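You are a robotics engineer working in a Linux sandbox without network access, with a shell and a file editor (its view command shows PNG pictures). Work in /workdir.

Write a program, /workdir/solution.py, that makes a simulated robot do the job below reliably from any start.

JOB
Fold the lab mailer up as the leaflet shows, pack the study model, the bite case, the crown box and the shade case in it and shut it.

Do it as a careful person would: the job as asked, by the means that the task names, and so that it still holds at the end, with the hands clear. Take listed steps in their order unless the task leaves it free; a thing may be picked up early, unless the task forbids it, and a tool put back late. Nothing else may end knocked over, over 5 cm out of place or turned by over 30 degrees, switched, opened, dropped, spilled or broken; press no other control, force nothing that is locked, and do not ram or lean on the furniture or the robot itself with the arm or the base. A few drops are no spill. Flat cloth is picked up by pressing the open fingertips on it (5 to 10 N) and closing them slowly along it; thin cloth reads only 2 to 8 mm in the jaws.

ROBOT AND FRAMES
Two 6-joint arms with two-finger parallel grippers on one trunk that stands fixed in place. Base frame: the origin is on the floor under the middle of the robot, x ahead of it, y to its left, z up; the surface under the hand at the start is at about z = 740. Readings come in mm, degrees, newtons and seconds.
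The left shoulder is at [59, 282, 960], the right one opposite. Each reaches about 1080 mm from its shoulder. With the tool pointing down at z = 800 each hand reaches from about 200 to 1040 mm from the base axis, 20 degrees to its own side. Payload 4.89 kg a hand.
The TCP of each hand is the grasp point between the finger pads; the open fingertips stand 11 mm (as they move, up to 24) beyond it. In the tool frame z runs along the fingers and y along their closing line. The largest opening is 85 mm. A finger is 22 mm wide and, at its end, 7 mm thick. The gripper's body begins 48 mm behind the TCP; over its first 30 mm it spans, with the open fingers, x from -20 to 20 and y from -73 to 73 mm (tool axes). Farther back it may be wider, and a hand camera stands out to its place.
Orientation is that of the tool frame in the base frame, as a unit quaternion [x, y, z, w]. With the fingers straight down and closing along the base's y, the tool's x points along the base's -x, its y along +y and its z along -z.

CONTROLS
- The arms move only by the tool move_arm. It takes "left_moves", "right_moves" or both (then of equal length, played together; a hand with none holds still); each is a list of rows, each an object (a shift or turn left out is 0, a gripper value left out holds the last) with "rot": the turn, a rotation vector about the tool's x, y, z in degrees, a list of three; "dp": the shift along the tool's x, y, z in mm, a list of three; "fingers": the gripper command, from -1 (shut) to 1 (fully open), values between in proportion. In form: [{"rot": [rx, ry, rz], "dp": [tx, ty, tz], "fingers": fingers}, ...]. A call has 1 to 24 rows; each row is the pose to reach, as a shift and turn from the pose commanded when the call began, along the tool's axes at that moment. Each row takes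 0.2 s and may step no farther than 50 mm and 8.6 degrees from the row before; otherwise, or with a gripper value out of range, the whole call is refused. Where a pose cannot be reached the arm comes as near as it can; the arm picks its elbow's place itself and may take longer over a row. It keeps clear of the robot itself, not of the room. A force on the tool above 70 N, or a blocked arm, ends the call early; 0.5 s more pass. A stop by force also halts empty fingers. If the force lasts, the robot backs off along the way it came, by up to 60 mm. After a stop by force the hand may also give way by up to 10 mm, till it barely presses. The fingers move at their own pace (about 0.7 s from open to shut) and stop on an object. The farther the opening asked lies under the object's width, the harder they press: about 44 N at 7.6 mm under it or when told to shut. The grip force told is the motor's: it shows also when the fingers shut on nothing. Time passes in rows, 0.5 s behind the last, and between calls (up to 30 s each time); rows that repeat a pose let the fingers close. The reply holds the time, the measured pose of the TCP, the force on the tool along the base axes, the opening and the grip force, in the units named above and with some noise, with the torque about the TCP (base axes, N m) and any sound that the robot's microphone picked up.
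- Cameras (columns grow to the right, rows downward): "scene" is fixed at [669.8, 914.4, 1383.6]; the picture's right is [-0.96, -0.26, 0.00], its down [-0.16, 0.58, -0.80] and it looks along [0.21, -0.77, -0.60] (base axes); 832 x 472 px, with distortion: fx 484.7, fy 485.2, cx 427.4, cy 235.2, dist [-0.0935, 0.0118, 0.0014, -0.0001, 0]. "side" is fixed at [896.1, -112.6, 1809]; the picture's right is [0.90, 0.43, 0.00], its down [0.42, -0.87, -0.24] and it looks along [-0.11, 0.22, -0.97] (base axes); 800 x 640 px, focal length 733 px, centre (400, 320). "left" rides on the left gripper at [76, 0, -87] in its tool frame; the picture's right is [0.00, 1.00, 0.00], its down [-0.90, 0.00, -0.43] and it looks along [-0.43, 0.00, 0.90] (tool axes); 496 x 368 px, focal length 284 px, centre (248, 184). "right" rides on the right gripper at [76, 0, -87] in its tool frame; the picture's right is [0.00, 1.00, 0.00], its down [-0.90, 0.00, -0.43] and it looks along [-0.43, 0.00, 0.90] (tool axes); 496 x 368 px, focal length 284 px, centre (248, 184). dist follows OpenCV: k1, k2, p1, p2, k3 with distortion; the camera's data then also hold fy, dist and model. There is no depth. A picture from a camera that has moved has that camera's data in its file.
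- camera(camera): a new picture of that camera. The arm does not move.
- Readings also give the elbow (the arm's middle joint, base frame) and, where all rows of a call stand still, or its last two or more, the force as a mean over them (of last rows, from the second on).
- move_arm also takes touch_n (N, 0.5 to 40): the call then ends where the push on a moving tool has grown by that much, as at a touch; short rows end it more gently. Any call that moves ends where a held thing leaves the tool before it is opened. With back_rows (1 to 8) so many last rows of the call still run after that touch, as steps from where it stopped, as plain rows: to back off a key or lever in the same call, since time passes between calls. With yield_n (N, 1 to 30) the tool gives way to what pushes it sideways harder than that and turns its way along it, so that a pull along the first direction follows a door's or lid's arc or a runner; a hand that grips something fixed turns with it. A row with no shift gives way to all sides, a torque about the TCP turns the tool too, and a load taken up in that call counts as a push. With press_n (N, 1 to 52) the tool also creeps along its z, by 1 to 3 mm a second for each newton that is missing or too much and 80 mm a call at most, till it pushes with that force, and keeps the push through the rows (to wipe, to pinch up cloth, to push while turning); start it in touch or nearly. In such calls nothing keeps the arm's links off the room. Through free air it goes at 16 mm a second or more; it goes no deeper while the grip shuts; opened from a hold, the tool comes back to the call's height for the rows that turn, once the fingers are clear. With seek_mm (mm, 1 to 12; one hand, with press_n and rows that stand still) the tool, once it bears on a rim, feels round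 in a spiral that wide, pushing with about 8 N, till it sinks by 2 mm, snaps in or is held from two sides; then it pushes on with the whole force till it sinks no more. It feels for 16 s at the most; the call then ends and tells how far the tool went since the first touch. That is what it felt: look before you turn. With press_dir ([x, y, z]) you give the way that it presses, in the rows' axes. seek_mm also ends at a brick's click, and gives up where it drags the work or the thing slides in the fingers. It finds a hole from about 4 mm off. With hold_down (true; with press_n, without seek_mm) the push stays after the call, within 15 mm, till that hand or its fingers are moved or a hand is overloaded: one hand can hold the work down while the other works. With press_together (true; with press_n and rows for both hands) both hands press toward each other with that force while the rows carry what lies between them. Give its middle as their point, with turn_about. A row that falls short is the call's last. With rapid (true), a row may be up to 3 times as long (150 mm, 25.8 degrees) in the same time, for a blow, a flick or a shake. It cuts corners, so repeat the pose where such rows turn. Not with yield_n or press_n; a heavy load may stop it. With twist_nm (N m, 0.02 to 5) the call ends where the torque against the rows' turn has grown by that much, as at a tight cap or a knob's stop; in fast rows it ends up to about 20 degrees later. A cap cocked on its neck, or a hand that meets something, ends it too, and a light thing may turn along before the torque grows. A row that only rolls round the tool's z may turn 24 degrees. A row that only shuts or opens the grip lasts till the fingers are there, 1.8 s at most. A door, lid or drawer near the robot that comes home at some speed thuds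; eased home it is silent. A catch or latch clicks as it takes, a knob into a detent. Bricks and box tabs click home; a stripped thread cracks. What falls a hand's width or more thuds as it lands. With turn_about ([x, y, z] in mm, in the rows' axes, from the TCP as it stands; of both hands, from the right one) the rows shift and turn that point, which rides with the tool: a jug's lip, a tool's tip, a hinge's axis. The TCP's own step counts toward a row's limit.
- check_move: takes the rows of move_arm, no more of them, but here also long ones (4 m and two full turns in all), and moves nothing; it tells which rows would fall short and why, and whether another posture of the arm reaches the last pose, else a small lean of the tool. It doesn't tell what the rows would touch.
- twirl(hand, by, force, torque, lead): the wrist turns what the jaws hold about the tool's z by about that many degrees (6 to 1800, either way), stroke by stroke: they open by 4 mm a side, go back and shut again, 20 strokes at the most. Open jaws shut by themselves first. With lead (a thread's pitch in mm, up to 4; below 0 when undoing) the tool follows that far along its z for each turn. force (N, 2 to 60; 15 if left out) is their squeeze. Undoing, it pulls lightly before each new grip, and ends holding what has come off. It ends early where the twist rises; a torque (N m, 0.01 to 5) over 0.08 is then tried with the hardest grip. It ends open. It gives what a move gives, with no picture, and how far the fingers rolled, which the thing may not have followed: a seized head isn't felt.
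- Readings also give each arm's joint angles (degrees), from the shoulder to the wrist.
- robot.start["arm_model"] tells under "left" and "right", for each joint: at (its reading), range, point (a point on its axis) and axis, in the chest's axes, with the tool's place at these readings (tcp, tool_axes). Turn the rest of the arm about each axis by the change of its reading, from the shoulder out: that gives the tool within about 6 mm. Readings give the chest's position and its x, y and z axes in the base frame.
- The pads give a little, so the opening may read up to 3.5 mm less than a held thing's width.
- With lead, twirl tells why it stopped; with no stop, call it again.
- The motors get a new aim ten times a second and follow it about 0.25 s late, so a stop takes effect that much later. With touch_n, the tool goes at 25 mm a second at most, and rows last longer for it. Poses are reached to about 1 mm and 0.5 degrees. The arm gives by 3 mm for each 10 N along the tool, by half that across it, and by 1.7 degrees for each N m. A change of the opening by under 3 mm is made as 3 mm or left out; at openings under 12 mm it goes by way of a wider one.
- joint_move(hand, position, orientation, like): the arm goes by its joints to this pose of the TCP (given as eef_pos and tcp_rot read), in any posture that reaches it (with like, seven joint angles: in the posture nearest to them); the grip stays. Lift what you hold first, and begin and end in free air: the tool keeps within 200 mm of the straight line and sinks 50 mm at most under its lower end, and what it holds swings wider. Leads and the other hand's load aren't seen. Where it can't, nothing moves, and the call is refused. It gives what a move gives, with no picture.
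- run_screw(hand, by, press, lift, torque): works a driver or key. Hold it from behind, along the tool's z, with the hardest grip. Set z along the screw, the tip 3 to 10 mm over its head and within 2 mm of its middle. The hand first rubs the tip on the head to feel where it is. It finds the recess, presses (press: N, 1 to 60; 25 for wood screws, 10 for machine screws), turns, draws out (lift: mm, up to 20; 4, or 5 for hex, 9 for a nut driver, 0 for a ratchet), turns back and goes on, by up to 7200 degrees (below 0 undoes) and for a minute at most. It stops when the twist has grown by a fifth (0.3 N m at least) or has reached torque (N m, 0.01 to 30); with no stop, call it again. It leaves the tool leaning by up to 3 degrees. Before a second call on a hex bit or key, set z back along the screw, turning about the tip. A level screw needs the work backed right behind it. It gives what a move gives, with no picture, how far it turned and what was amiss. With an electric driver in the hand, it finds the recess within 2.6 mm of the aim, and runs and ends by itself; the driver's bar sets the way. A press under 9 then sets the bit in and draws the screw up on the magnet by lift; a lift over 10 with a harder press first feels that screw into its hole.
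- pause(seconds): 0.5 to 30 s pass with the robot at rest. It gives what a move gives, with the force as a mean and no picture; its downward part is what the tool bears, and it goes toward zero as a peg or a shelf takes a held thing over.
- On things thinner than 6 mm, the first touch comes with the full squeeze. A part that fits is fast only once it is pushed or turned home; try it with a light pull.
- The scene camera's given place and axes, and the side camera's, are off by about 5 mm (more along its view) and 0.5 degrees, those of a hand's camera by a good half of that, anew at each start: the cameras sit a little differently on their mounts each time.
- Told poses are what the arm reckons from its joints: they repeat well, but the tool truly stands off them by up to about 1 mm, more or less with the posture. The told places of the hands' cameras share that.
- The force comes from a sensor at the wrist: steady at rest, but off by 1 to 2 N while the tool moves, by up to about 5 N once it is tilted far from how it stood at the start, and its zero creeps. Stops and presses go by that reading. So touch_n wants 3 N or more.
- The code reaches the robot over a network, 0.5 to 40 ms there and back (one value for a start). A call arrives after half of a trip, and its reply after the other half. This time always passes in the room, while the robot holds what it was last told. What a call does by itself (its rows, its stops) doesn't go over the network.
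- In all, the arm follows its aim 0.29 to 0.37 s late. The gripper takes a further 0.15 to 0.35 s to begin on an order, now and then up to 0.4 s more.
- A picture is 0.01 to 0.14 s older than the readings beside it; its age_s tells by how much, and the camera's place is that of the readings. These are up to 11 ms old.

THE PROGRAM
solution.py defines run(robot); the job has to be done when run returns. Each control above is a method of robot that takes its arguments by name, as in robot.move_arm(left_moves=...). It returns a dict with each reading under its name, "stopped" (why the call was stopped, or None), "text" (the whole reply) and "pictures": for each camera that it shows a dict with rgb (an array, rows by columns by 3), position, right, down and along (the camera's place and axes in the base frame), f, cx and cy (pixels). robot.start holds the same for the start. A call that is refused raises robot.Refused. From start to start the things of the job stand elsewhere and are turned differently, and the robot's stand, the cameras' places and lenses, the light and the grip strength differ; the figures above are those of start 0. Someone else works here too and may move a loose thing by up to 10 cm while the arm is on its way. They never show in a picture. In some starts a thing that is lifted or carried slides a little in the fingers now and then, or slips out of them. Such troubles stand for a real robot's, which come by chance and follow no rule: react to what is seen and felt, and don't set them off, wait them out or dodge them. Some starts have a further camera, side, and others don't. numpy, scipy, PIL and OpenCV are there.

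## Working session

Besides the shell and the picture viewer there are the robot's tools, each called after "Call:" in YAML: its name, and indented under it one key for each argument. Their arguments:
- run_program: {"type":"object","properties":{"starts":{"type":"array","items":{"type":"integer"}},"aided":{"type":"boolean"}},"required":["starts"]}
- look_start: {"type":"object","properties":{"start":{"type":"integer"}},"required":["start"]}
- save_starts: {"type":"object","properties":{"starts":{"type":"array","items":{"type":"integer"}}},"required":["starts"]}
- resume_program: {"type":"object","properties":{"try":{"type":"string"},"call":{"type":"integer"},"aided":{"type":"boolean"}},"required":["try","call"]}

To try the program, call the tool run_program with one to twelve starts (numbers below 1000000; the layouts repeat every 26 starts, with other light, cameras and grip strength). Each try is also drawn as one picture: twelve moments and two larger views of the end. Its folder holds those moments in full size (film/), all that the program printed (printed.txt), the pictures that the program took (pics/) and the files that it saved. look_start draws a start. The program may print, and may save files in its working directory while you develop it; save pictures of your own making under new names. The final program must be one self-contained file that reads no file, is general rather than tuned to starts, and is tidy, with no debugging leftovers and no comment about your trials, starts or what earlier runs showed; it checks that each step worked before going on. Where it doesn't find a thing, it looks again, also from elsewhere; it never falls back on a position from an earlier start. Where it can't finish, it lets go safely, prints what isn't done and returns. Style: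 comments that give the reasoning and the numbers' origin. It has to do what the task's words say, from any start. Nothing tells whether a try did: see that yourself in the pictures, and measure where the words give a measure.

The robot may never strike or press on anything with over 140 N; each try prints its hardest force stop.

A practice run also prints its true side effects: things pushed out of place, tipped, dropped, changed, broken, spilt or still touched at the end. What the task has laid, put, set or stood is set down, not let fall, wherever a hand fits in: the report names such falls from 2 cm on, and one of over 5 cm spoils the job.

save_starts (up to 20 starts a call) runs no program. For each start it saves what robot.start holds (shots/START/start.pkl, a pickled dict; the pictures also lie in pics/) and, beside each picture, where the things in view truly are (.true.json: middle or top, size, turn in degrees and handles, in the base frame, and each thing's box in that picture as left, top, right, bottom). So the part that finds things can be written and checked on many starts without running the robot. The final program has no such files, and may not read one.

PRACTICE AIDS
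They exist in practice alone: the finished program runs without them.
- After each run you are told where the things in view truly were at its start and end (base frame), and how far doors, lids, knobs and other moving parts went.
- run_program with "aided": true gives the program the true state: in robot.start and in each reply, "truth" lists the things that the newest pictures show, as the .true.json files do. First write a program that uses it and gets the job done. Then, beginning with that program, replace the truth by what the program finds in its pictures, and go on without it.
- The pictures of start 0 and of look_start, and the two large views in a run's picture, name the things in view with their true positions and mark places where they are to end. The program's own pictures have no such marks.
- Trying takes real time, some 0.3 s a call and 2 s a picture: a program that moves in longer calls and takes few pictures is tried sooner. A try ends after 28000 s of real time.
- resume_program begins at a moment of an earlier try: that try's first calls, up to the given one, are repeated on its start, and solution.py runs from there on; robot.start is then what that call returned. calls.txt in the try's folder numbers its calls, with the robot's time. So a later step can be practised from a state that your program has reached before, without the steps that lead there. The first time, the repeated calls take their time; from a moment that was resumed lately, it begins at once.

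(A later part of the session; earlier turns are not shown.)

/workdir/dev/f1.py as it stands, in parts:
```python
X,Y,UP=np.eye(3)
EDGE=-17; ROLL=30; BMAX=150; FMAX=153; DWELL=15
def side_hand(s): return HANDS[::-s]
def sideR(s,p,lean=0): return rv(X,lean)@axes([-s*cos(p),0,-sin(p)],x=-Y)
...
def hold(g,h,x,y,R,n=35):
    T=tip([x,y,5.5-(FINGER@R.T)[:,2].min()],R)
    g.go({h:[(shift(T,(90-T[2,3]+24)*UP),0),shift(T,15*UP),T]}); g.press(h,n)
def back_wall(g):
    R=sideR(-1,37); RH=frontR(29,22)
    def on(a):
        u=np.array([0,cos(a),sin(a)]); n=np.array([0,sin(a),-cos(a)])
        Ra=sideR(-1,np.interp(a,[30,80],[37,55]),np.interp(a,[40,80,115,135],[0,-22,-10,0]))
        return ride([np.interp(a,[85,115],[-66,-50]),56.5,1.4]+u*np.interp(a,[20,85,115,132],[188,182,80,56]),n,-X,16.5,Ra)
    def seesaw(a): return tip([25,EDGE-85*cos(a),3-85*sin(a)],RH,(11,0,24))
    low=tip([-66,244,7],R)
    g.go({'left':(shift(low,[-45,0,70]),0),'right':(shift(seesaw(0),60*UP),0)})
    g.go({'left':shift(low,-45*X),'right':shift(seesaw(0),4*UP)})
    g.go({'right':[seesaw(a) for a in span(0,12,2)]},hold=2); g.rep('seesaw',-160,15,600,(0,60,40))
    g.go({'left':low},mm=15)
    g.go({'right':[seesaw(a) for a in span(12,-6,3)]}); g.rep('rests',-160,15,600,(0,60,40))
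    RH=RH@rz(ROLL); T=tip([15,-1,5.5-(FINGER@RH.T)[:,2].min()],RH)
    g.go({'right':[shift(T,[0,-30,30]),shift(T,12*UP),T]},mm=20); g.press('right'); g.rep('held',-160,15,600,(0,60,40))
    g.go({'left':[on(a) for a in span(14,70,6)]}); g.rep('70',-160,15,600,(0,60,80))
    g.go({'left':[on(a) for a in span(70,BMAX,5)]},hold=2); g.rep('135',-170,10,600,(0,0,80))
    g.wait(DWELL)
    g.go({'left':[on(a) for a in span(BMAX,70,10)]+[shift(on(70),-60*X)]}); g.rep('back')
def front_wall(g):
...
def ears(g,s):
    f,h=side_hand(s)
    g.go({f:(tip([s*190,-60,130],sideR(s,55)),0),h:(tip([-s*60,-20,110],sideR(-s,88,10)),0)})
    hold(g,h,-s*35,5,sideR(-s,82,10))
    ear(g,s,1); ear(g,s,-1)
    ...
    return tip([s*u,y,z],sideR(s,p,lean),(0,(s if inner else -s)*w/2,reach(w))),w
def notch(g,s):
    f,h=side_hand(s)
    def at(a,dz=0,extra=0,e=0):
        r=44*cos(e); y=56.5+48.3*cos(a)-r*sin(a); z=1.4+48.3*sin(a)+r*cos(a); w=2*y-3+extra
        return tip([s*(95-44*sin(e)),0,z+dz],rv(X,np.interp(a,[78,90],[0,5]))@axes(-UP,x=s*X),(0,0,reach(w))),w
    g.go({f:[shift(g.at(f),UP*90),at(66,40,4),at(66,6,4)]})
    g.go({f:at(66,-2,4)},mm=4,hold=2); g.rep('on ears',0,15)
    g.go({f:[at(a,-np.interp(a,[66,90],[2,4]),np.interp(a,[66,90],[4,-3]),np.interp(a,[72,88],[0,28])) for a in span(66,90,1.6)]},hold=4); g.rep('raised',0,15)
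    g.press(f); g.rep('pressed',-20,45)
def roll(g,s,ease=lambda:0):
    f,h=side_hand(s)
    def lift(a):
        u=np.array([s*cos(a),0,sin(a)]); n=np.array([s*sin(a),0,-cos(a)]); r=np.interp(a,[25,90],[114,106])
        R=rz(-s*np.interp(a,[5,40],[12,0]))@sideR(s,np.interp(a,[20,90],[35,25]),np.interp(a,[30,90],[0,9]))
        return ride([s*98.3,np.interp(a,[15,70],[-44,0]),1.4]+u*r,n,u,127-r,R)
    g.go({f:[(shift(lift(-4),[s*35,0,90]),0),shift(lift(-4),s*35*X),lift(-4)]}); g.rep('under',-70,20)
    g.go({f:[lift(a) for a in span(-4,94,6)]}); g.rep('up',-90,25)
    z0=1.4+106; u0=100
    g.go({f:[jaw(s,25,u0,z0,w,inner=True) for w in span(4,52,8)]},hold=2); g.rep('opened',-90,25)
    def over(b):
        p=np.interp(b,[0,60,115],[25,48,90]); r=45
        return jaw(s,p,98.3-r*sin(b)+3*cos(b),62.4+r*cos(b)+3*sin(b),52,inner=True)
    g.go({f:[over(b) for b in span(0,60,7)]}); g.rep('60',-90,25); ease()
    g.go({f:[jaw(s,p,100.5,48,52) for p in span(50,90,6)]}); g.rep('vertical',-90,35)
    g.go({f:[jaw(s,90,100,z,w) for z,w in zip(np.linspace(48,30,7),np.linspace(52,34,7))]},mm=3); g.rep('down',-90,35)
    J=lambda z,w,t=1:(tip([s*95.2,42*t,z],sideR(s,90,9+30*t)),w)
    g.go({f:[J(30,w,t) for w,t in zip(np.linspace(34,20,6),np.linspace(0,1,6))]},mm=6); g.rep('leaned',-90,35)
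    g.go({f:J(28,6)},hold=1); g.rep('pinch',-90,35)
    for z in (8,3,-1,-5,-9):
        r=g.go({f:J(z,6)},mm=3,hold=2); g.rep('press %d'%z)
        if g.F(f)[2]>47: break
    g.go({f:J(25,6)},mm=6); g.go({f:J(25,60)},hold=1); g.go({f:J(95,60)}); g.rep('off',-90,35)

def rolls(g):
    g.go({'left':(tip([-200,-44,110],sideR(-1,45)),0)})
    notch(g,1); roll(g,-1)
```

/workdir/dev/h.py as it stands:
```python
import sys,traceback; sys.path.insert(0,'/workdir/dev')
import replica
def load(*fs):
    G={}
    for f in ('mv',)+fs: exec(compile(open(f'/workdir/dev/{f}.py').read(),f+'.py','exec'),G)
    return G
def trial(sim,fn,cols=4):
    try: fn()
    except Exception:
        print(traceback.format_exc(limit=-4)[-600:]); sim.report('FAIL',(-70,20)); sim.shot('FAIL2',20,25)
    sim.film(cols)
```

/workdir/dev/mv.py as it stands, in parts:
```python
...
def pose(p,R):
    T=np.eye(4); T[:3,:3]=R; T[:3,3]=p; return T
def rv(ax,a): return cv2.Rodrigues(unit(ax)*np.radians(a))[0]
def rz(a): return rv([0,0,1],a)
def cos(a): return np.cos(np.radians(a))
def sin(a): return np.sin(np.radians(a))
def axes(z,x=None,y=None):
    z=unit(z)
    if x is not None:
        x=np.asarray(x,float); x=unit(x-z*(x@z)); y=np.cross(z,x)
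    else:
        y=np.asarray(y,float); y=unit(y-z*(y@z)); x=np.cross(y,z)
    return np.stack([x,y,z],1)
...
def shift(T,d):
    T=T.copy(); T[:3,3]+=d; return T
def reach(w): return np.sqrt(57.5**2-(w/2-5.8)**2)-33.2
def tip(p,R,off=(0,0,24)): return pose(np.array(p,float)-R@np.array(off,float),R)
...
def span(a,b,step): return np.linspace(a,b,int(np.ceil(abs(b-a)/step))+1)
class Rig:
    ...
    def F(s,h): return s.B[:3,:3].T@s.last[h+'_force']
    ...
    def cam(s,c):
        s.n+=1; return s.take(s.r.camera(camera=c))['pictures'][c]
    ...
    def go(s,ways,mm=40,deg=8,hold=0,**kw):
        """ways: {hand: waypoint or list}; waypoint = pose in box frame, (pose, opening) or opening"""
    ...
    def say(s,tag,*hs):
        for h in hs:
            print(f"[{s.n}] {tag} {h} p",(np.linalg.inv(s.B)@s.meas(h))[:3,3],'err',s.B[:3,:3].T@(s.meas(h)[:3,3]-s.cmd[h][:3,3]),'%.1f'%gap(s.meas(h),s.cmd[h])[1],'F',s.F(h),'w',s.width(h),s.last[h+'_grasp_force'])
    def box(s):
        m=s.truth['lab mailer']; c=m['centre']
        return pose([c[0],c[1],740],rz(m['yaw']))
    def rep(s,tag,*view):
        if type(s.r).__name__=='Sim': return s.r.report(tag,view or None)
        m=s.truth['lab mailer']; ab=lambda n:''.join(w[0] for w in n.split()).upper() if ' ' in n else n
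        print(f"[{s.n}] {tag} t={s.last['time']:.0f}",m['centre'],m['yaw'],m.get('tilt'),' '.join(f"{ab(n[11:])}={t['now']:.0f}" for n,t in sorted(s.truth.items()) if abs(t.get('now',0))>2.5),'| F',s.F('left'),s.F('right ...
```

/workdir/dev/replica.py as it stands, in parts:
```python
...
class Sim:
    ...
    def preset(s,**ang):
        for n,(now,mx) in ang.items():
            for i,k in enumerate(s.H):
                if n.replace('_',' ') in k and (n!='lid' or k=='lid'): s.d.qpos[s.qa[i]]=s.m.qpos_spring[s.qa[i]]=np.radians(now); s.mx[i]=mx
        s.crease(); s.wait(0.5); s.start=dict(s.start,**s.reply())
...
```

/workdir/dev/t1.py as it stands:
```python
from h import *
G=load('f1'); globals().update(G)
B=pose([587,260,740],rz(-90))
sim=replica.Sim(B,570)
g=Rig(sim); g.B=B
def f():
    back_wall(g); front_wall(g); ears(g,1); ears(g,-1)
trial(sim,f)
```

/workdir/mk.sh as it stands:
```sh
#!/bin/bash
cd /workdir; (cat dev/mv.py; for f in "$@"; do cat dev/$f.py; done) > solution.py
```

```bash
cd /workdir && python - <<'E'
s=open('dev/f1.py').read()
s=s.replace("np.interp(a,[85,115],[-66,-50])","np.interp(a,[85,115,132],[-66,-45,12])")
s=s.replace("BMAX=150; FMAX=153","BMAX=147; FMAX=149")
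open('dev/f1.py','w').write(s)
E
cd dev && time python t1.py 2>&1 | cut -c1-220
```

```text
== seesaw t=6 [586.4 260.  744.8] yaw -90.0 
     touch: R pad > front wall 1
== rests t=9 [586.7 260.  743.6] yaw -90.0 
     touch: R pad > front wall 0, L backing > tuck flap 0
== held t=12 [587.  260.  741.4] yaw -90.0 BW=7/7 lid=5/5
     touch: L backing > tuck flap 1, R pad > base 36
== 70 t=14 [586.9 260.1 741.3] yaw -90.1 BW=63/63 lid=6/9
     touch: R pad > base 42, L backing > tuck flap 2, L pad > tuck flap 2
== 135 t=18 [583.5 241.  741.2] yaw -82.5 BW=139/139 lid=-6/9 LBE=-10/10 LLW=0/4 RBE=-10/10
     touch: R pad > base 41, L pad > tuck flap 2, L pad > lid 14, L camera > tuck flap 42, L camera > L lid wing 23, L pad > back wall 27, R housing > lid 3
== back t=36 [583.7 245.6 741.3] yaw -82.9 BW=81/139 lid=-0/9 LBE=-0/11 LLW=-0/4 RBE=-0/10
     touch: R pad > base 37, L pad > back wall 26, R housing > lid 2, L camera > lid 1, L pad > lid 6, L camera > tuck flap 2
  STOP 14 the force on the tool passed its limit
 last):
  File "f1.py", line 40, in front_wall
    hold(g,'left',14,12,sideR(-1,44,0))
    ~~~~^^^^^^^^^^^^^^^^^^^^^^^^^^^^^^^
  File "f1.py", line 15, in hold
    g.go({h:[(shift(T,(90-T[2,3]+24)*UP),0),shift(T,15*UP),T]}); g.press(h,n)
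    ~~~~^^^^^^^^^^^^^^^^^^^^^^^^^^^^^^^^^^^^^^^^^^^^^^^^^^^^^^^
  File "mv.py", line 93, in go
    return s.play(paths,**kw)
           ~~~~~~^^^^^^^^^^^^
  File "mv.py", line 70, in play
    if 'limit' in why or 'blocked' in why: raise SystemError('force stop')
                                           ^^^^^^^^^^^^^^^^^^^^^^^^^^^^^^^
SystemError: force stop

== FAIL t=42 [608.1 236.4 741.4] yaw -91.9 BW=179/179 lid=-97/97 TF=6/12 LBE=-42/42 LLW=-1/14 RBE=-90/92 RLW=7/10
     touch: R pad > base 36, R pad > front wall 1, L wrist > tuck flap 51, L housing > tuck flap 65, L wrist > L lid wing 42, L housing > L lid wing 8, L link > lid 51, L pad > lid 23, L housing > lid 12
real	0m14.384s
user	0m15.106s
sys	0m0.099s
```

```bash
cd /workdir && python - <<'E'
s=open('dev/f1.py').read()
s=s.replace("np.interp(a,[85,115,132],[-66,-45,12])","np.interp(a,[85,115],[-66,-48])")
s=s.replace("T=tip([15,-1,5.5-","T=tip([-40,-1,5.5-")
open('dev/f1.py','w').write(s)
E
cd dev && time python t1.py 2>&1 | cut -c1-220
```

```text
== seesaw t=6 [586.4 260.  744.8] yaw -90.0 
     touch: R pad > front wall 1
== rests t=9 [586.7 260.  743.6] yaw -90.0 
     touch: R pad > front wall 0, L backing > tuck flap 0
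== held t=12 [587.  260.  741.4] yaw -90.0 BW=7/7 lid=5/5
     touch: L backing > tuck flap 2, R pad > base 34
== 70 t=14 [587.1 260.2 741.3] yaw -89.8 BW=63/63 lid=6/9
     touch: R pad > base 43, L backing > tuck flap 5, L pad > tuck flap 2
== 135 t=18 [585.9 260.6 741.3] yaw -89.5 BW=141/141 lid=-10/10 LBE=-12/12 RBE=-12/12
     touch: R pad > base 36, L pad > tuck flap 2, L pad > lid 31, R housing > lid 4, L pad > back wall 7
== back t=36 [574.1 269.3 741.4] yaw -93.0 BW=78/141 lid=-0/10 LBE=-3/13 RBE=-6/16
     touch: R pad > base 37, R camera > front wall 3, L pad > back wall 23, R housing > lid 2, L pad > lid 4
== under t=44 [579.4 225.7 741.5] yaw -98.0 FW=-3/8 BW=0/141 lid=136/136 TF=-24/24 LBE=0/13 LLW=9/16 RBE=-0/16
     touch: R pad > base 35, R pad > front wall 4, L wrist > tuck flap 11, L housing > L lid wing 54, L housing > tuck flap 9, L palm > tuck flap 9, L pad > base 18, R knuckle > front wall 5, R coupler > front wall 5
== 135 t=49 [581.6 226.2 741.4] yaw -98.5 FW=130/130 BW=0/141 lid=135/136 TF=-21/24 LFE=-6/6 LBE=0/13 LLW=9/16 RFE=-6/6 RBE=-0/16
     touch: L pad > base 23, R knuckle > front wall 5, R coupler > front wall 5, L palm > tuck flap 6, L housing > L lid wing 38, R pad > front wall 46, L palm > front wall 33
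     WARN: L cam/R hand 9, L hand/R hand 9
== front t=67 [582.8 224.6 741.5] yaw -99.0 FW=76/130 BW=1/141 lid=136/136 TF=-25/26 LFE=-0/6 LBE=-0/13 LLW=8/16 RFE=-0/6 RBE=-0/16
     touch: L pad > base 20, L palm > front wall 30, R pad > front wall 37, L palm > tuck flap 6, L housing > L lid wing 30
     WARN: L hand/R hand 9, L cam/R hand 9
== 90 t=77 [550.4 231.2 741.2] yaw -124.9 FW=76/130 BW=0/141 lid=144/144 TF=-40/40 LFE=-0/6 LBE=0/13 LLW=1/16 RFE=-0/6 RBE=0/16 RLW=-1/11
     touch: L pad > base 44, L palm > tuck flap 24, L housing > L lid wing 20, L coupler > tuck flap 8, L housing > tuck flap 34, R pad > R lid wing 34, R pad > lid 63
== 165 t=80 [548.9 236.5 741.2] yaw -126.0 FW=76/130 BW=0/141 lid=157/157 TF=-75/75 LFE=-0/6 LBE=0/13 LLW=-6/16 RFE=-0/6 RBE=-0/16 RLW=-7/11
     touch: L pad > base 44, R pad > lid 62, L coupler > tuck flap 7
== ear t=82 [545.  237.4 741.3] yaw -128.8 FW=76/130 BW=47/141 lid=83/157 TF=-40/75 LFE=-0/6 LBE=-3/13 LLW=4/16 RFE=-0/6 RBE=-6/16 RLW=0/11
     touch: L pad > base 47, R pad > lid 45, L coupler > tuck flap 5, L housing > L lid wing 1
== 90 t=87 [568.6 231.  741.4] yaw -112.1 FW=76/130 BW=18/141 lid=99/157 TF=-40/75 LFE=-0/6 LBE=-1/13 LLW=4/16 RFE=-0/6 RBE=-1/16 RLW=1/11
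     touch: L pad > base 43, L housing > L lid wing 2, R pad > R lid wing 3, R palm > R lid wing 7, R backing > R back ear 4, R wrist > R lid wing 9, R housing > R lid wing 1
== 165 t=90 [595.1 255.8 741.4] yaw -94.3 FW=76/130 BW=22/141 lid=120/157 TF=-74/78 LFE=-0/6 LBE=-1/13 LLW=4/16 LOW=0/5 RFE=-0/6 RBE=-1/16 RLW=16/16
     touch: L pad > base 42, R palm > R lid wing 53, R wrist > R lid wing 7, R housing > R lid wing 117, R wrist > tuck flap 43, R palm > lid 29, R pad > base 9, R housing > tuck flap 8, R housing > lid 6, L housing > tu
== ear t=92 [594.5 255.  741.4] yaw -93.8 FW=76/130 BW=46/141 lid=81/157 TF=-41/78 LFE=-0/6 LBE=-3/13 LLW=4/16 LOW=0/5 RFE=-0/6 RBE=-4/16 RLW=4/16
     touch: L pad > base 38, R housing > lid 5, L housing > tuck flap 3, R wrist > tuck flap 21, R housing > tuck flap 10, R housing > R lid wing 5
  STOP 37 the force on the tool passed its limit
Traceback (most recent call last):
  File "f1.py", line 63, in ears
    ear(g,s,1); ear(g,s,-1)
    ~~~^^^^^^^
  File "f1.py", line 55, in ear
    g.go({f:[shift(A,[s*45,0,45]),shift(A,[s*28,0,8]),A]})
    ~~~~^^^^^^^^^^^^^^^^^^^^^^^^^^^^^^^^^^^^^^^^^^^^^^^^^^
  File "mv.py", line 93, in go
    return s.play(paths,**kw)
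           ~~~~~~^^^^^^^^^^^^
  File "mv.py", line 70, in play
    if 'limit' in why or 'blocked' in why: raise SystemError('force stop')
                                           ^^^^^^^^^^^^^^^^^^^^^^^^^^^^^^^
SystemError: force stop

== FAIL t=99 [625.6 317.  741.3] yaw -94.3 FW=56/130 BW=78/141 lid=133/157 TF=-61/78 LFE=-0/6 LBE=-4/13 LLW=14/16 LOW=1/5 RFE=-0/6 RBE=-6/16 RLW=9/16
     touch: L pad > base 35, L housing > tuck flap 0, R coupler > tuck flap 1, R backing > tuck flap 1, R pad > R lid wing 24, L pad > L lid wing 44, L backing > L lid wing 1
real	0m42.157s
user	0m43.198s
sys	0m0.065s
```

```bash
cd /workdir && sed -i 's/BMAX=147; FMAX=149/BMAX=146; FMAX=149/' dev/f1.py && cat > dev/x1.py <<'E'
def run(robot):
    g=Rig(robot); g.cam('side'); g.B=g.box()
    def again(t): g.cam('side'); g.rep(t); g.B=g.box()
    back_wall(g); again('BW'); front_wall(g); again('FW'); ears(g,1); again('E1'); ears(g,-1); again('ears done')
E
./mk.sh f1 x1
```

```text
(no output)
```

Call:
resume_program:
  try: "016_start23"
  call: 9
  aided: true

```text
start 23: the program ran to its end; ended at 160 s after 49 calls; force stops 0; side effects: lab mailer is still touched; picture: runs/031_start23/film.png
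truly, at the start (base frame, mm): lab mailer middle [737.0, 18.0, 741.0], turned -109.0 degrees; study model middle [789.0, -324.0, 759.0], turned -22.0 degrees; lab mailer inside top [741.0, 17.0, 743.0], turned -109.0 degrees; bite case middle [868.0, -357.0, 758.0], turned -22.0 degrees; crown box middle [816.0, -250.0, 756.0], turned -22.0 degrees; shade case middle [896.0, -287.0, 755.0], turned -22.0 degrees; lab mailer front wall middle [655.0, 46.0, 741.0], turned to 0.0 degrees (shut 90.0, open 0.0); lab mailer left front ear middle [695.0, 159.0, 741.0], turned to -0.0 degrees (shut 90.0, open 0.0); lab mailer right front ear middle [618.0, -68.0, 741.0], turned to -0.0 degrees (shut 90.0, open 0.0); lab mailer left outer wall middle [779.0, 140.0, 741.0], turned to -0.0 degrees (shut 90.0, open 0.0); lab mailer right inner wall middle [675.0, -168.0, 741.0], turned to 0.0 degrees (shut 90.0, open 0.0); lab mailer left wall top middle [789.0, 172.0, 741.0], turned to 0.0 degrees (shut 90.0, open 0.0); lab mailer left inner wall middle [800.0, 204.0, 741.0], turned to 0.0 degrees (shut 90.0, open 0.0); lab mailer right outer wall middle [696.0, -104.0, 741.0], turned to -0.0 degrees (shut 90.0, open 0.0); lab mailer right wall top middle [685.0, -136.0, 741.0], turned to 0.0 degrees (shut 90.0, open 0.0); lab mailer back wall middle [820.0, -10.0, 741.0], turned to -0.0 degrees (shut 90.0, open 0.0)
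truly, at the end (base frame, mm): lab mailer middle [590.0, 259.0, 741.0], turned -91.0 degrees; study model middle [789.0, -324.0, 759.0], turned -22.0 degrees; lab mailer inside top [594.0, 259.0, 743.0], turned -91.0 degrees; bite case middle [868.0, -357.0, 758.0], turned -22.0 degrees; crown box middle [816.0, -250.0, 756.0], turned -22.0 degrees; shade case middle [896.0, -287.0, 755.0], turned -22.0 degrees; lab mailer right front ear middle [550.0, 162.0, 775.0], turned to 84.6 degrees (shut 90.0, open 0.0); lab mailer right back ear middle [629.0, 162.0, 776.0], turned to 85.7 degrees (shut 90.0, open 0.0); lab mailer front wall middle [527.0, 260.0, 771.0], turned to 77.8 degrees (shut 90.0, open 0.0); lab mailer back wall middle [655.0, 258.0, 771.0], turned to 73.8 degrees (shut 90.0, open 0.0); lab mailer left wall top middle [592.0, 422.0, 742.0], turned to 0.0 degrees (shut 90.0, open 0.0); lab mailer left inner wall middle [592.0, 455.0, 742.0], turned to -0.0 degrees (shut 90.0, open 0.0); lab mailer right outer wall middle [588.0, 130.0, 741.0], turned to 0.0 degrees (shut 90.0, open 0.0); lab mailer left outer wall middle [592.0, 388.0, 741.0], turned to 0.0 degrees (shut 90.0, open 0.0); lab mailer left back ear middle [632.0, 355.0, 776.0], turned to 86.2 degrees (shut 90.0, open 0.0); lab mailer right wall top middle [588.0, 96.0, 742.0], turned to 0.0 degrees (shut 90.0, open 0.0)
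truly, parts that move: lab mailer front wall turns from 90 (shut) to 0 (open) degrees: 0 at the start, -0.3 to 140.1 on the way, 77.8 at the end; lab mailer left front ear turns from 90 (shut) to 0 (open) degrees: -0 at the start, -10.9 to 160.7 on the way, 85.8 at the end; lab mailer right front ear turns from 90 (shut) to 0 (open) degrees: -0 at the start, -10.9 to 159.4 on the way, 84.6 at the end; lab mailer left outer wall turns from 90 (shut) to 0 (open) degrees: -0 at the start, -0 to -0 on the way, 0 at the end; lab mailer right inner wall turns from 90 (shut) to 0 (open) degrees: 0 at the start, 0 to 0 on the way, 0 at the end; lab mailer left wall top turns from 90 (shut) to 0 (open) degrees: 0 at the start, 0 to 0 on the way, 0 at the end; lab mailer left inner wall turns from 90 (shut) to 0 (open) degrees: 0 at the start, 0 to 0 on the way, -0 at the end; lab mailer right outer wall turns from 90 (shut) to 0 (open) degrees: -0 at the start, -0 to -0 on the way, 0 at the end
1.0] -91.0 0 BW=60 lid=11 | F [-1.6  2.5  1.5] [ 2.2 -4.6 33.5] 0.0 0.0
[10] 135 t=43 [589.0, 258.0, 741.0] -91.0 0 BW=141 LBE=-13 lid=-6 | F [-0.2 10.9  5.4] [ 1.7 -4.7 32.7] 0.0 0.0
[12] back t=61 [588.0, 258.0, 741.0] -91.0 0 BW=83 | F [-1.3  1.4  1.6] [ 2.  -5.2 35.1] 0.0 0.0
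[13] BW t=61 [588.0, 258.0, 741.0] -91.0 0 BW=83 | F [-1.3  1.4  1.6] [ 2.  -5.2 35.1] 0.0 0.0
[18] under t=73 [588.0, 258.0, 741.0] -91.0 0 BW=81 | F [ 1.3 -5.3 35.4] [-3.8 -3.4  1.5] 0.0 0.0
[20] 135 t=79 [589.0, 258.0, 741.0] -91.0 0 BW=81 FW=140 LFE=-10 RFE=-10 | F [ 1.  -3.9 34.8] [ -0.2 -10.2   6.8] 0.0 0.0
[22] front t=98 [589.0, 258.0, 741.0] -91.0 0 BW=81 FW=84 | F [ 0.6 -2.9 34.3] [-3.7 -2.8  1.5] 0.0 0.0
[23] FW t=98 [589.0, 258.0, 741.0] -91.0 0 BW=81 FW=84 | F [ 0.6 -2.9 34.3] [-3.7 -2.8  1.5] 0.0 0.0
[29] 90 t=110 [589.0, 258.0, 741.0] -91.0 0 BW=82 FW=84 RBE=89 | F [ 0.7 -6.8 36.3] [-1.4 -1.2  1.2] 0.0 0.0
[30] 165 t=114 [589.0, 258.0, 741.0] -91.0 0 BW=73 FW=84 RBE=162 | F [ 0.1 -6.6 36.2] [-1.9 -2.7  0.7] 0.0 0.0
[31] ear t=116 [589.0, 258.0, 741.0] -91.0 0 BW=73 FW=84 RBE=86 | F [-1.4 -4.9 35.4] [-2.5 -1.4  0.6] 0.0 0.0
[33] 90 t=121 [589.0, 258.0, 741.0] -91.0 0 BW=73 FW=84 RBE=86 RFE=90 | F [-0.7 -4.5 35.2] [-0.8 -1.2  1. ] 0.0 0.0
[34] 165 t=125 [589.0, 258.0, 741.0] -91.0 0 BW=73 FW=77 RBE=86 RFE=159 | F [-0.8 -4.3 35.6] [-0.5  1.1  1.1] 0.0 0.0
[35] ear t=128 [589.0, 258.0, 741.0] -91.0 0 BW=73 FW=77 RBE=86 RFE=85 | F [-1.2 -4.3 35.3] [-2.7 -1.8  0.7] 0.0 0.0
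[36] E1 t=128 [589.0, 258.0, 741.0] -91.0 0 BW=73 FW=77 RBE=86 RFE=85 | F [-1.2 -4.3 35.3] [-2.7 -1.8  0.7] 0.0 0.0
[42] 90 t=142 [590.0, 259.0, 741.0] -91.0 0 BW=83 FW=77 LBE=90 RBE=86 RFE=85 | F [-2.3  1.7  0. ] [ 7.3 -8.2 35. ] 0.0 0.0
[43] 165 t=146 [590.0, 259.0, 741.0] -91.0 0 BW=74 FW=77 LBE=163 RBE=86 RFE=85 | F [-1.   0.5 -1.4] [ 7.2 -7.8 34.9] 0.0 0.0
[44] ear t=148 [590.0, 259.0, 741.0] -91.0 0 BW=74 FW=77 LBE=86 RBE=86 RFE=85 | F [-1.1  1.1  0.2] [ 7.  -7.3 34.9] 0.0 0.0
[46] 90 t=153 [590.0, 259.0, 741.0] -91.0 0 BW=74 FW=84 LBE=86 LFE=91 RBE=86 RFE=85 | F [-2.8  0.9 -0.5] [ 6.4 -7.1 34.9] 0.0 0.0
[47] 165 t=157 [590.0, 259.0, 741.0] -91.0 0 BW=74 FW=78 LBE=86 LFE=161 RBE=86 RFE=85 | F [-0.5  0.9  2.2] [ 6.1 -6.8 34.5] 0.0 0.0
[48] ear t=160 [590.0, 259.0, 741.0] -91.0 0 BW=74 FW=78 LBE=86 LFE=86 RBE=86 RFE=85 | F [-1.5  1.5 -0.2] [ 6.7 -7.  34.9] 0.0 0.0
[49] ears done t=160 [590.0, 259.0, 741.0] -91.0 0 BW=74 FW=78 LBE=86 LFE=86 RBE=86 RFE=85 | F [-1.5  1.5 -0.2] [ 6.7 -7.  34.9] 0.0 0.0
```

```bash
cd /workdir && tail -3 runs/031_start23/calls.txt | cut -c1-200 && python - <<'E'
s=open('dev/f1.py').read()
a=s.index("def notch(g,s):"); b=s.index("def roll(g,s")
s=s[:a]+'''def notch(g,s):
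    f,h=side_hand(s)
    def at(a,dz=0,extra=0):
        r=44; y=56.5+48.3*cos(a)-r*sin(a); z=1.4+48.3*sin(a)+r*cos(a); w=2*y-3+extra
        return tip([s*99,0,z+dz],rv(X,5)@axes([-s*sin(12),0,-cos(12)],x=s*X),(0,0,reach(w))),w
    g.go({f:[shift(g.at(f),UP*40),at(70,40,4),at(70,6,4)]})
    g.go({f:at(70,-2,4)},mm=4,hold=1); g.rep('on ears',0,15)
    g.go({f:[at(a,-np.interp(a,[70,90],[2,3]),np.interp(a,[70,90],[4,-2])) for a in span(70,90,2)]},hold=3); g.rep('raised',0,15)
    g.go({f:at(90,50)}); g.rep('left')
'''+s[b:]
s=s.replace("""    for z in (8,3,-1,-5,-9):
        r=g.go({f:J(z,6)},mm=3,hold=2); g.rep('press %d'%z)
        if g.F(f)[2]>47: break""","""    for z in (12,8,4,1,-2,-5,-8):
        r=g.go({f:J(z,6)},mm=3,hold=2); g.rep('press %d'%z); g.say('',f)
        if g.F(f)[2]>47: break""")
a=s.index("def rolls(g)")
s=s[:a]+'''def rolls(g):
    notch(g,-1); roll(g,-1)
    g.go({'right':(tip([190,-60,130],sideR(1,55)),0),'left':(tip([-60,-20,110],sideR(-1,88,10)),0)})
    hold(g,'left',-35,5,sideR(-1,82,10))
    roll(g,1)
'''
open('dev/f1.py','w').write(s)
E
cat > dev/t2.py <<'E'
from h import *
G=load('f1'); globals().update(G)
B=pose([587,260,740],rz(-90))
sim=replica.Sim(B,570)
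sim.preset(back_wall=(83,141),front_wall=(84,140),ear=(86,162))
g=Rig(sim); g.B=B
def f():
    g.go({'left':(tip([-190,-60,130],sideR(-1,55)),0),'right':(tip([60,-20,150],sideR(1,88,10)),0)})
    hold(g,'right',35,5,sideR(1,82,10)); rolls(g)
trial(sim,f)
E
cd dev && time python t2.py 2>&1 | cut -c1-220
```

```text
56 157.0 s move_arm
57 159.9 s move_arm
58 159.9 s camera
== on ears t=10 [587.  259.7 741.8] yaw -90.3 FW=86/140 BW=82/141 LFE=86/162 LBE=86/162 RFE=86/162 RBE=86/162
     touch: R pad > base 40, L pad > L front ear 11
== raised t=13 [586.9 259.9 741.3] yaw -90.4 FW=91/140 BW=85/141 LFE=86/162 LBE=85/162 RFE=86/162 RBE=86/162
     touch: R pad > base 36, L pad > L front ear 20, L pad > L back ear 8
== left t=14 [587.  259.9 741.4] yaw -90.4 FW=84/140 BW=82/141 LFE=86/162 LBE=86/162 RFE=86/162 RBE=86/162
     touch: R pad > base 37, L pad > L front ear 18, L pad > L back ear 2
== under t=18 [587.4 259.7 741.4] yaw -90.7 FW=84/140 BW=82/141 LFE=86/162 LBE=86/162 RFE=86/162 RBE=86/162
     touch: R pad > base 40
== up t=22 [587.5 259.6 741.4] yaw -90.9 FW=84/140 BW=82/141 LFE=90/162 LBE=90/162 LOW=90/90 LWT=4/7 LIW=4/7 RFE=86/162 RBE=86/162
     touch: R pad > base 38, L backing > L inner wall 2, L pad > L inner wall 2
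== opened t=24 [587.6 259.6 741.4] yaw -91.1 FW=84/140 BW=82/141 LFE=89/162 LBE=89/162 LOW=88/90 LWT=4/7 LIW=3/7 RFE=86/162 RBE=86/162
     touch: R pad > base 38, L pad > L inner wall 2
== 60 t=26 [587.8 259.5 741.3] yaw -91.2 FW=84/140 BW=82/141 LFE=92/162 LBE=92/162 LOW=91/92 LWT=51/52 LIW=7/11 RFE=86/162 RBE=86/162
     touch: R pad > base 36, L pad > L inner wall 4
== vertical t=28 [587.9 259.6 741.3] yaw -91.4 FW=85/140 BW=86/141 LFE=90/162 LBE=90/162 LOW=90/92 LWT=95/95 LIW=15/15 RFE=86/162 RBE=86/162
     touch: R pad > base 37, L pad > L inner wall 4
== down t=30 [587.7 259.7 741.3] yaw -91.3 FW=86/140 BW=86/141 LFE=89/162 LBE=89/162 LOW=90/92 LWT=94/95 LIW=50/51 RFE=86/162 RBE=86/162
     touch: R pad > base 39, L pad > L inner wall 4, L pad > L outer wall 8
== leaned t=33 [587.8 259.8 741.4] yaw -91.4 FW=86/140 BW=88/141 LFE=89/162 LBE=89/162 LOW=89/92 LWT=92/95 LIW=80/81 RFE=86/162 RBE=86/162
     touch: R pad > base 37, L pad > L outer wall 3, L pad > L inner wall 3
   (latched left [-90.3   0.    1.5] )
== pinch t=34 [587.3 260.  741.4] yaw -91.0 FW=85/140 BW=85/141 LFE=89/162 LBE=89/162 LOW=90/92 LWT=90/95 LIW=90/91 RFE=86/162 RBE=86/162
     touch: R pad > base 36, L pad > L inner wall 19, L pad > L outer wall 24
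== press 12 t=36 [586.4 260.3 741.2] yaw -90.1 FW=85/140 BW=85/141 LFE=90/162 LBE=90/162 LOW=90/92 LWT=90/95 LIW=90/91 RFE=86/162 RBE=86/162
     touch: R pad > base 41, L pad > L outer wall 19, L pad > L inner wall 22, L palm > L wall top 28
[16]  left p [-95.3  27.   36.1] err [-0.1  0.1  5.4] 2.8 F [-0.   2.8 24. ] w 8.7 18.3
== press 8 t=37 [586.5 260.5 741.2] yaw -90.1 FW=85/140 BW=85/141 LFE=90/162 LBE=90/162 LOW=90/92 LWT=90/95 LIW=90/91 RFE=86/162 RBE=86/162
     touch: R pad > base 47, L pad > L outer wall 18, L palm > L wall top 41, L pad > L inner wall 20
[17]  left p [-95.5  27.   34.7] err [-0.3  0.1  8. ] 4.4 F [-7.1  1.4 36.6] w 8.7 18.8
  STOP 18 the force on the tool passed its limit
Traceback (most recent call last):
  File "f1.py", line 100, in rolls
    notch(g,-1); roll(g,-1)
                 ~~~~^^^^^^
  File "f1.py", line 95, in roll
    r=g.go({f:J(z,6)},mm=3,hold=2); g.rep('press %d'%z); g.say('',f)
  File "mv.py", line 93, in go
    return s.play(paths,**kw)
           ~~~~~~^^^^^^^^^^^^
  File "mv.py", line 70, in play
    if 'limit' in why or 'blocked' in why: raise SystemError('force stop')
                                           ^^^^^^^^^^^^^^^^^^^^^^^^^^^^^^^
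SystemError: force stop

== FAIL t=37 [586.5 260.6 741.1] yaw -90.1 FW=85/140 BW=85/141 LFE=90/162 LBE=90/162 LOW=90/92 LWT=90/95 LIW=90/91 RFE=86/162 RBE=86/162
     touch: R pad > base 49, L pad > L outer wall 19, L palm > L wall top 50, L pad > L inner wall 20
real	0m13.702s
user	0m14.895s
sys	0m0.083s
```

```bash
cd /workdir && sed -i 's/if g.F(f)\[2\]>47: break/if g.F(f)[2]>40: break/' dev/f1.py && cat > dev/x2.py <<'E'
def run(robot):
    g=Rig(robot); g.cam('side'); g.B=g.box(); g.w={'left':0,'right':0}; g.pressing={'right'}
    rolls(g); g.cam('side'); g.rep('end')
E
./mk.sh f1 x2
```

```text
(no output)
```

Call:
resume_program:
  try: "031_start23"
  call: 58
  aided: true

```text
start 23: the program ran to its end; ended at 260 s after 46 calls; force stops 0; side effects: lab mailer is still touched; lab mailer left roll is still touched; picture: runs/032_start23/film.png
truly, at the start (base frame, mm): lab mailer middle [737.0, 18.0, 741.0], turned -109.0 degrees; study model middle [789.0, -324.0, 759.0], turned -22.0 degrees; lab mailer inside top [741.0, 17.0, 743.0], turned -109.0 degrees; bite case middle [868.0, -357.0, 758.0], turned -22.0 degrees; crown box middle [816.0, -250.0, 756.0], turned -22.0 degrees; shade case middle [896.0, -287.0, 755.0], turned -22.0 degrees; lab mailer front wall middle [655.0, 46.0, 741.0], turned to 0.0 degrees (shut 90.0, open 0.0); lab mailer left front ear middle [695.0, 159.0, 741.0], turned to -0.0 degrees (shut 90.0, open 0.0); lab mailer right front ear middle [618.0, -68.0, 741.0], turned to -0.0 degrees (shut 90.0, open 0.0); lab mailer left outer wall middle [779.0, 140.0, 741.0], turned to -0.0 degrees (shut 90.0, open 0.0); lab mailer right inner wall middle [675.0, -168.0, 741.0], turned to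 0.0 degrees (shut 90.0, open 0.0); lab mailer left wall top middle [789.0, 172.0, 741.0], turned to 0.0 degrees (shut 90.0, open 0.0); lab mailer left inner wall middle [800.0, 204.0, 741.0], turned to 0.0 degrees (shut 90.0, open 0.0); lab mailer right outer wall middle [696.0, -104.0, 741.0], turned to -0.0 degrees (shut 90.0, open 0.0); lab mailer right wall top middle [685.0, -136.0, 741.0], turned to 0.0 degrees (shut 90.0, open 0.0); lab mailer back wall middle [820.0, -10.0, 741.0], turned to -0.0 degrees (shut 90.0, open 0.0)
truly, at the end (base frame, mm): lab mailer middle [591.0, 256.0, 741.0], turned -92.0 degrees; study model middle [789.0, -324.0, 759.0], turned -22.0 degrees; lab mailer inside top [595.0, 256.0, 743.0], turned -92.0 degrees; bite case middle [868.0, -357.0, 758.0], turned -22.0 degrees; crown box middle [816.0, -250.0, 756.0], turned -22.0 degrees; shade case middle [896.0, -287.0, 755.0], turned -22.0 degrees; lab mailer right lid wing middle [646.0, 145.0, 858.0], turned to 0.0 degrees (shut 90.0, open 0.0); lab mailer left inner wall middle [593.0, 348.0, 772.0], turned to 84.6 degrees (shut 90.0, open 0.0); lab mailer left outer wall middle [594.0, 355.0, 772.0], turned to 89.5 degrees (shut 90.0, open 0.0); lab mailer left back ear middle [625.0, 351.0, 771.0], turned to 89.5 degrees (shut 90.0, open 0.0); lab mailer left front ear middle [561.0, 353.0, 772.0], turned to 89.5 degrees (shut 90.0, open 0.0); lab mailer left wall top middle [593.0, 352.0, 802.0], turned to 94.8 degrees (shut 90.0, open 0.0); lab mailer back wall middle [648.0, 255.0, 772.0], turned to 89.4 degrees (shut 90.0, open 0.0); lab mailer front wall middle [533.0, 258.0, 772.0], turned to 87.7 degrees (shut 90.0, open 0.0); lab mailer right back ear middle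 [620.0, 159.0, 771.0], turned to 85.8 degrees (shut 90.0, open 0.0); lab mailer lid middle [649.0, 255.0, 857.0], turned to -0.5 degrees (shut 90.0, open 0.0)
truly, parts that move: lab mailer front wall turns from 90 (shut) to 0 (open) degrees: 0 at the start, -0.3 to 140.1 on the way, 87.7 at the end; lab mailer left front ear turns from 90 (shut) to 0 (open) degrees: -0 at the start, -10.9 to 160.7 on the way, 89.5 at the end; lab mailer right front ear turns from 90 (shut) to 0 (open) degrees: -0 at the start, -10.9 to 159.4 on the way, 66.4 at the end; lab mailer left outer wall turns from 90 (shut) to 0 (open) degrees: -0 at the start, -0 to 90.7 on the way, 89.5 at the end; lab mailer right inner wall turns from 90 (shut) to 0 (open) degrees: 0 at the start, 0 to 0 on the way, -0 at the end; lab mailer left wall top turns from 90 (shut) to 0 (open) degrees: 0 at the start, 0 to 94.8 on the way, 94.8 at the end; lab mailer left inner wall turns from 90 (shut) to 0 (open) degrees: 0 at the start, 0 to 109.5 on the way, 84.6 at the end; lab mailer right outer wall turns from 90 (shut) to 0 (open) degrees: -0 at the start, -0 to 0.8 on the way, 0 at the end
=95 RBE=87 RFE=67 | F [ 5.5 -3.3 35.5] [-0.2 -0.3  0.1] 0.0 52.0
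[33] down t=240 [590.0, 256.0, 741.0] -92.0 0 BW=89 FW=87 LBE=90 LIW=85 LOW=90 LWT=95 RBE=90 RFE=67 | F [ 5.2 -3.1 35.3] [-0.4 -0.4  0.1] 0.0 33.6
[34] leaned t=244 [590.0, 256.0, 741.0] -92.0 0 BW=89 FW=88 LBE=90 LIW=85 LOW=90 LWT=95 RBE=86 RFE=66 | F [ 4.8 -2.8 35. ] [-1.7 -1.9 -0.2] 0.0 19.6
[35] pinch t=245 [590.0, 256.0, 741.0] -92.0 0 BW=89 FW=88 LBE=90 LIW=85 LOW=90 LWT=95 RBE=95 RFE=66 | F [ 4.5 -2.9 35.4] [ 0.8 -1.4  1.1] 0.0 6.0
[36] press 12 t=247 [590.0, 256.0, 741.0] -92.0 0 BW=89 FW=88 LBE=90 LIW=85 LOW=90 LWT=95 RBE=94 RFE=66 RWT=21 | F [ 4.4 -2.5 35. ] [ 1.3 -1.7  2.1] 0.0 6.0
[36]  right p [96.5 27.7 31.1] err [1.3 0.8 0.4] 0.3 F [ 1.3 -1.7  2.1] w 6.0 1.6
[37] press 8 t=249 [590.0, 256.0, 741.0] -92.0 0 BW=89 FW=88 LBE=90 LIW=85 LOW=90 LWT=95 RBE=94 RFE=66 RWT=21 | F [ 4.3 -2.7 35.1] [ 1.5 -1.8  4.2] 0.0 6.0
[37]  right p [96.4 27.3 28.6] err [1.2 0.4 1.9] 0.3 F [ 1.5 -1.8  4.2] w 6.0 2.2
[38] press 4 t=250 [590.0, 256.0, 741.0] -92.0 0 BW=89 FW=88 LBE=90 LIW=85 LOW=90 LWT=95 RBE=94 RFE=66 RWT=21 | F [ 3.9 -2.2 34.5] [ 3.8 -2.8 12.8] 0.0 6.0
[38]  right p [96.3 27.2 28.3] err [1.1 0.3 5.6] 0.5 F [ 3.8 -2.8 12.8] w 6.0 1.8
[39] press 1 t=251 [590.0, 256.0, 741.0] -92.0 0 BW=89 FW=88 LBE=90 LIW=85 LOW=90 LWT=95 RBE=95 RFE=66 RWT=21 | F [ 3.4 -2.  34.6] [ 4.5 -3.1 16.3] 0.0 6.0
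[39]  right p [96.2 27.1 28.2] err [1.  0.2 8.5] 0.7 F [ 4.5 -3.1 16.3] w 6.0 2.2
[40] press -2 t=253 [590.0, 256.0, 741.0] -92.0 0 BW=89 FW=88 LBE=90 LIW=85 LOW=90 LWT=95 RBE=95 RFE=66 RWT=21 | F [ 3.7 -1.7 34.2] [ 5.4 -3.9 21.7] 0.0 6.4
[40]  right p [96.  27.1 28.1] err [ 0.8  0.2 11.4] 0.8 F [ 5.4 -3.9 21.7] w 6.4 2.7
[41] press -5 t=254 [590.0, 256.0, 741.0] -92.0 0 BW=89 FW=88 LBE=90 LIW=85 LOW=90 LWT=95 RBE=95 RFE=66 RWT=21 | F [ 3.5 -1.2 33.8] [ 5.2 -6.1 26.9] 0.0 6.4
[41]  right p [96.  27.1 28.1] err [ 0.8  0.2 14.4] 0.9 F [ 5.2 -6.1 26.9] w 6.4 2.8
[42] press -8 t=255 [590.0, 256.0, 741.0] -92.0 0 BW=89 FW=88 LBE=90 LIW=85 LOW=90 LWT=95 RBE=95 RFE=66 RWT=21 | F [ 3.2 -1.1 33.7] [ 6.  -6.7 32.7] 0.0 6.4
[42]  right p [96.  27.1 28. ] err [ 0.8  0.2 17.3] 1.2 F [ 6.  -6.7 32.7] w 6.4 2.8
[45] off t=260 [591.0, 256.0, 741.0] -92.0 0 BW=89 FW=88 LBE=90 LIW=85 LOW=90 LWT=95 RBE=86 RFE=66 RWT=21 | F [ 2.9 -1.7 34.7] [-1.6 -1.6 -0.1] 0.0 60.0
[46] end t=260 [591.0, 256.0, 741.0] -92.0 0 BW=89 FW=88 LBE=90 LFE=90 LIW=85 LOW=90 LWT=95 RBE=86 RFE=66 RWT=21 | F [ 2.9 -1.7 34.7] [-1.6 -1.6 -0.1] 0.0 60.0
```

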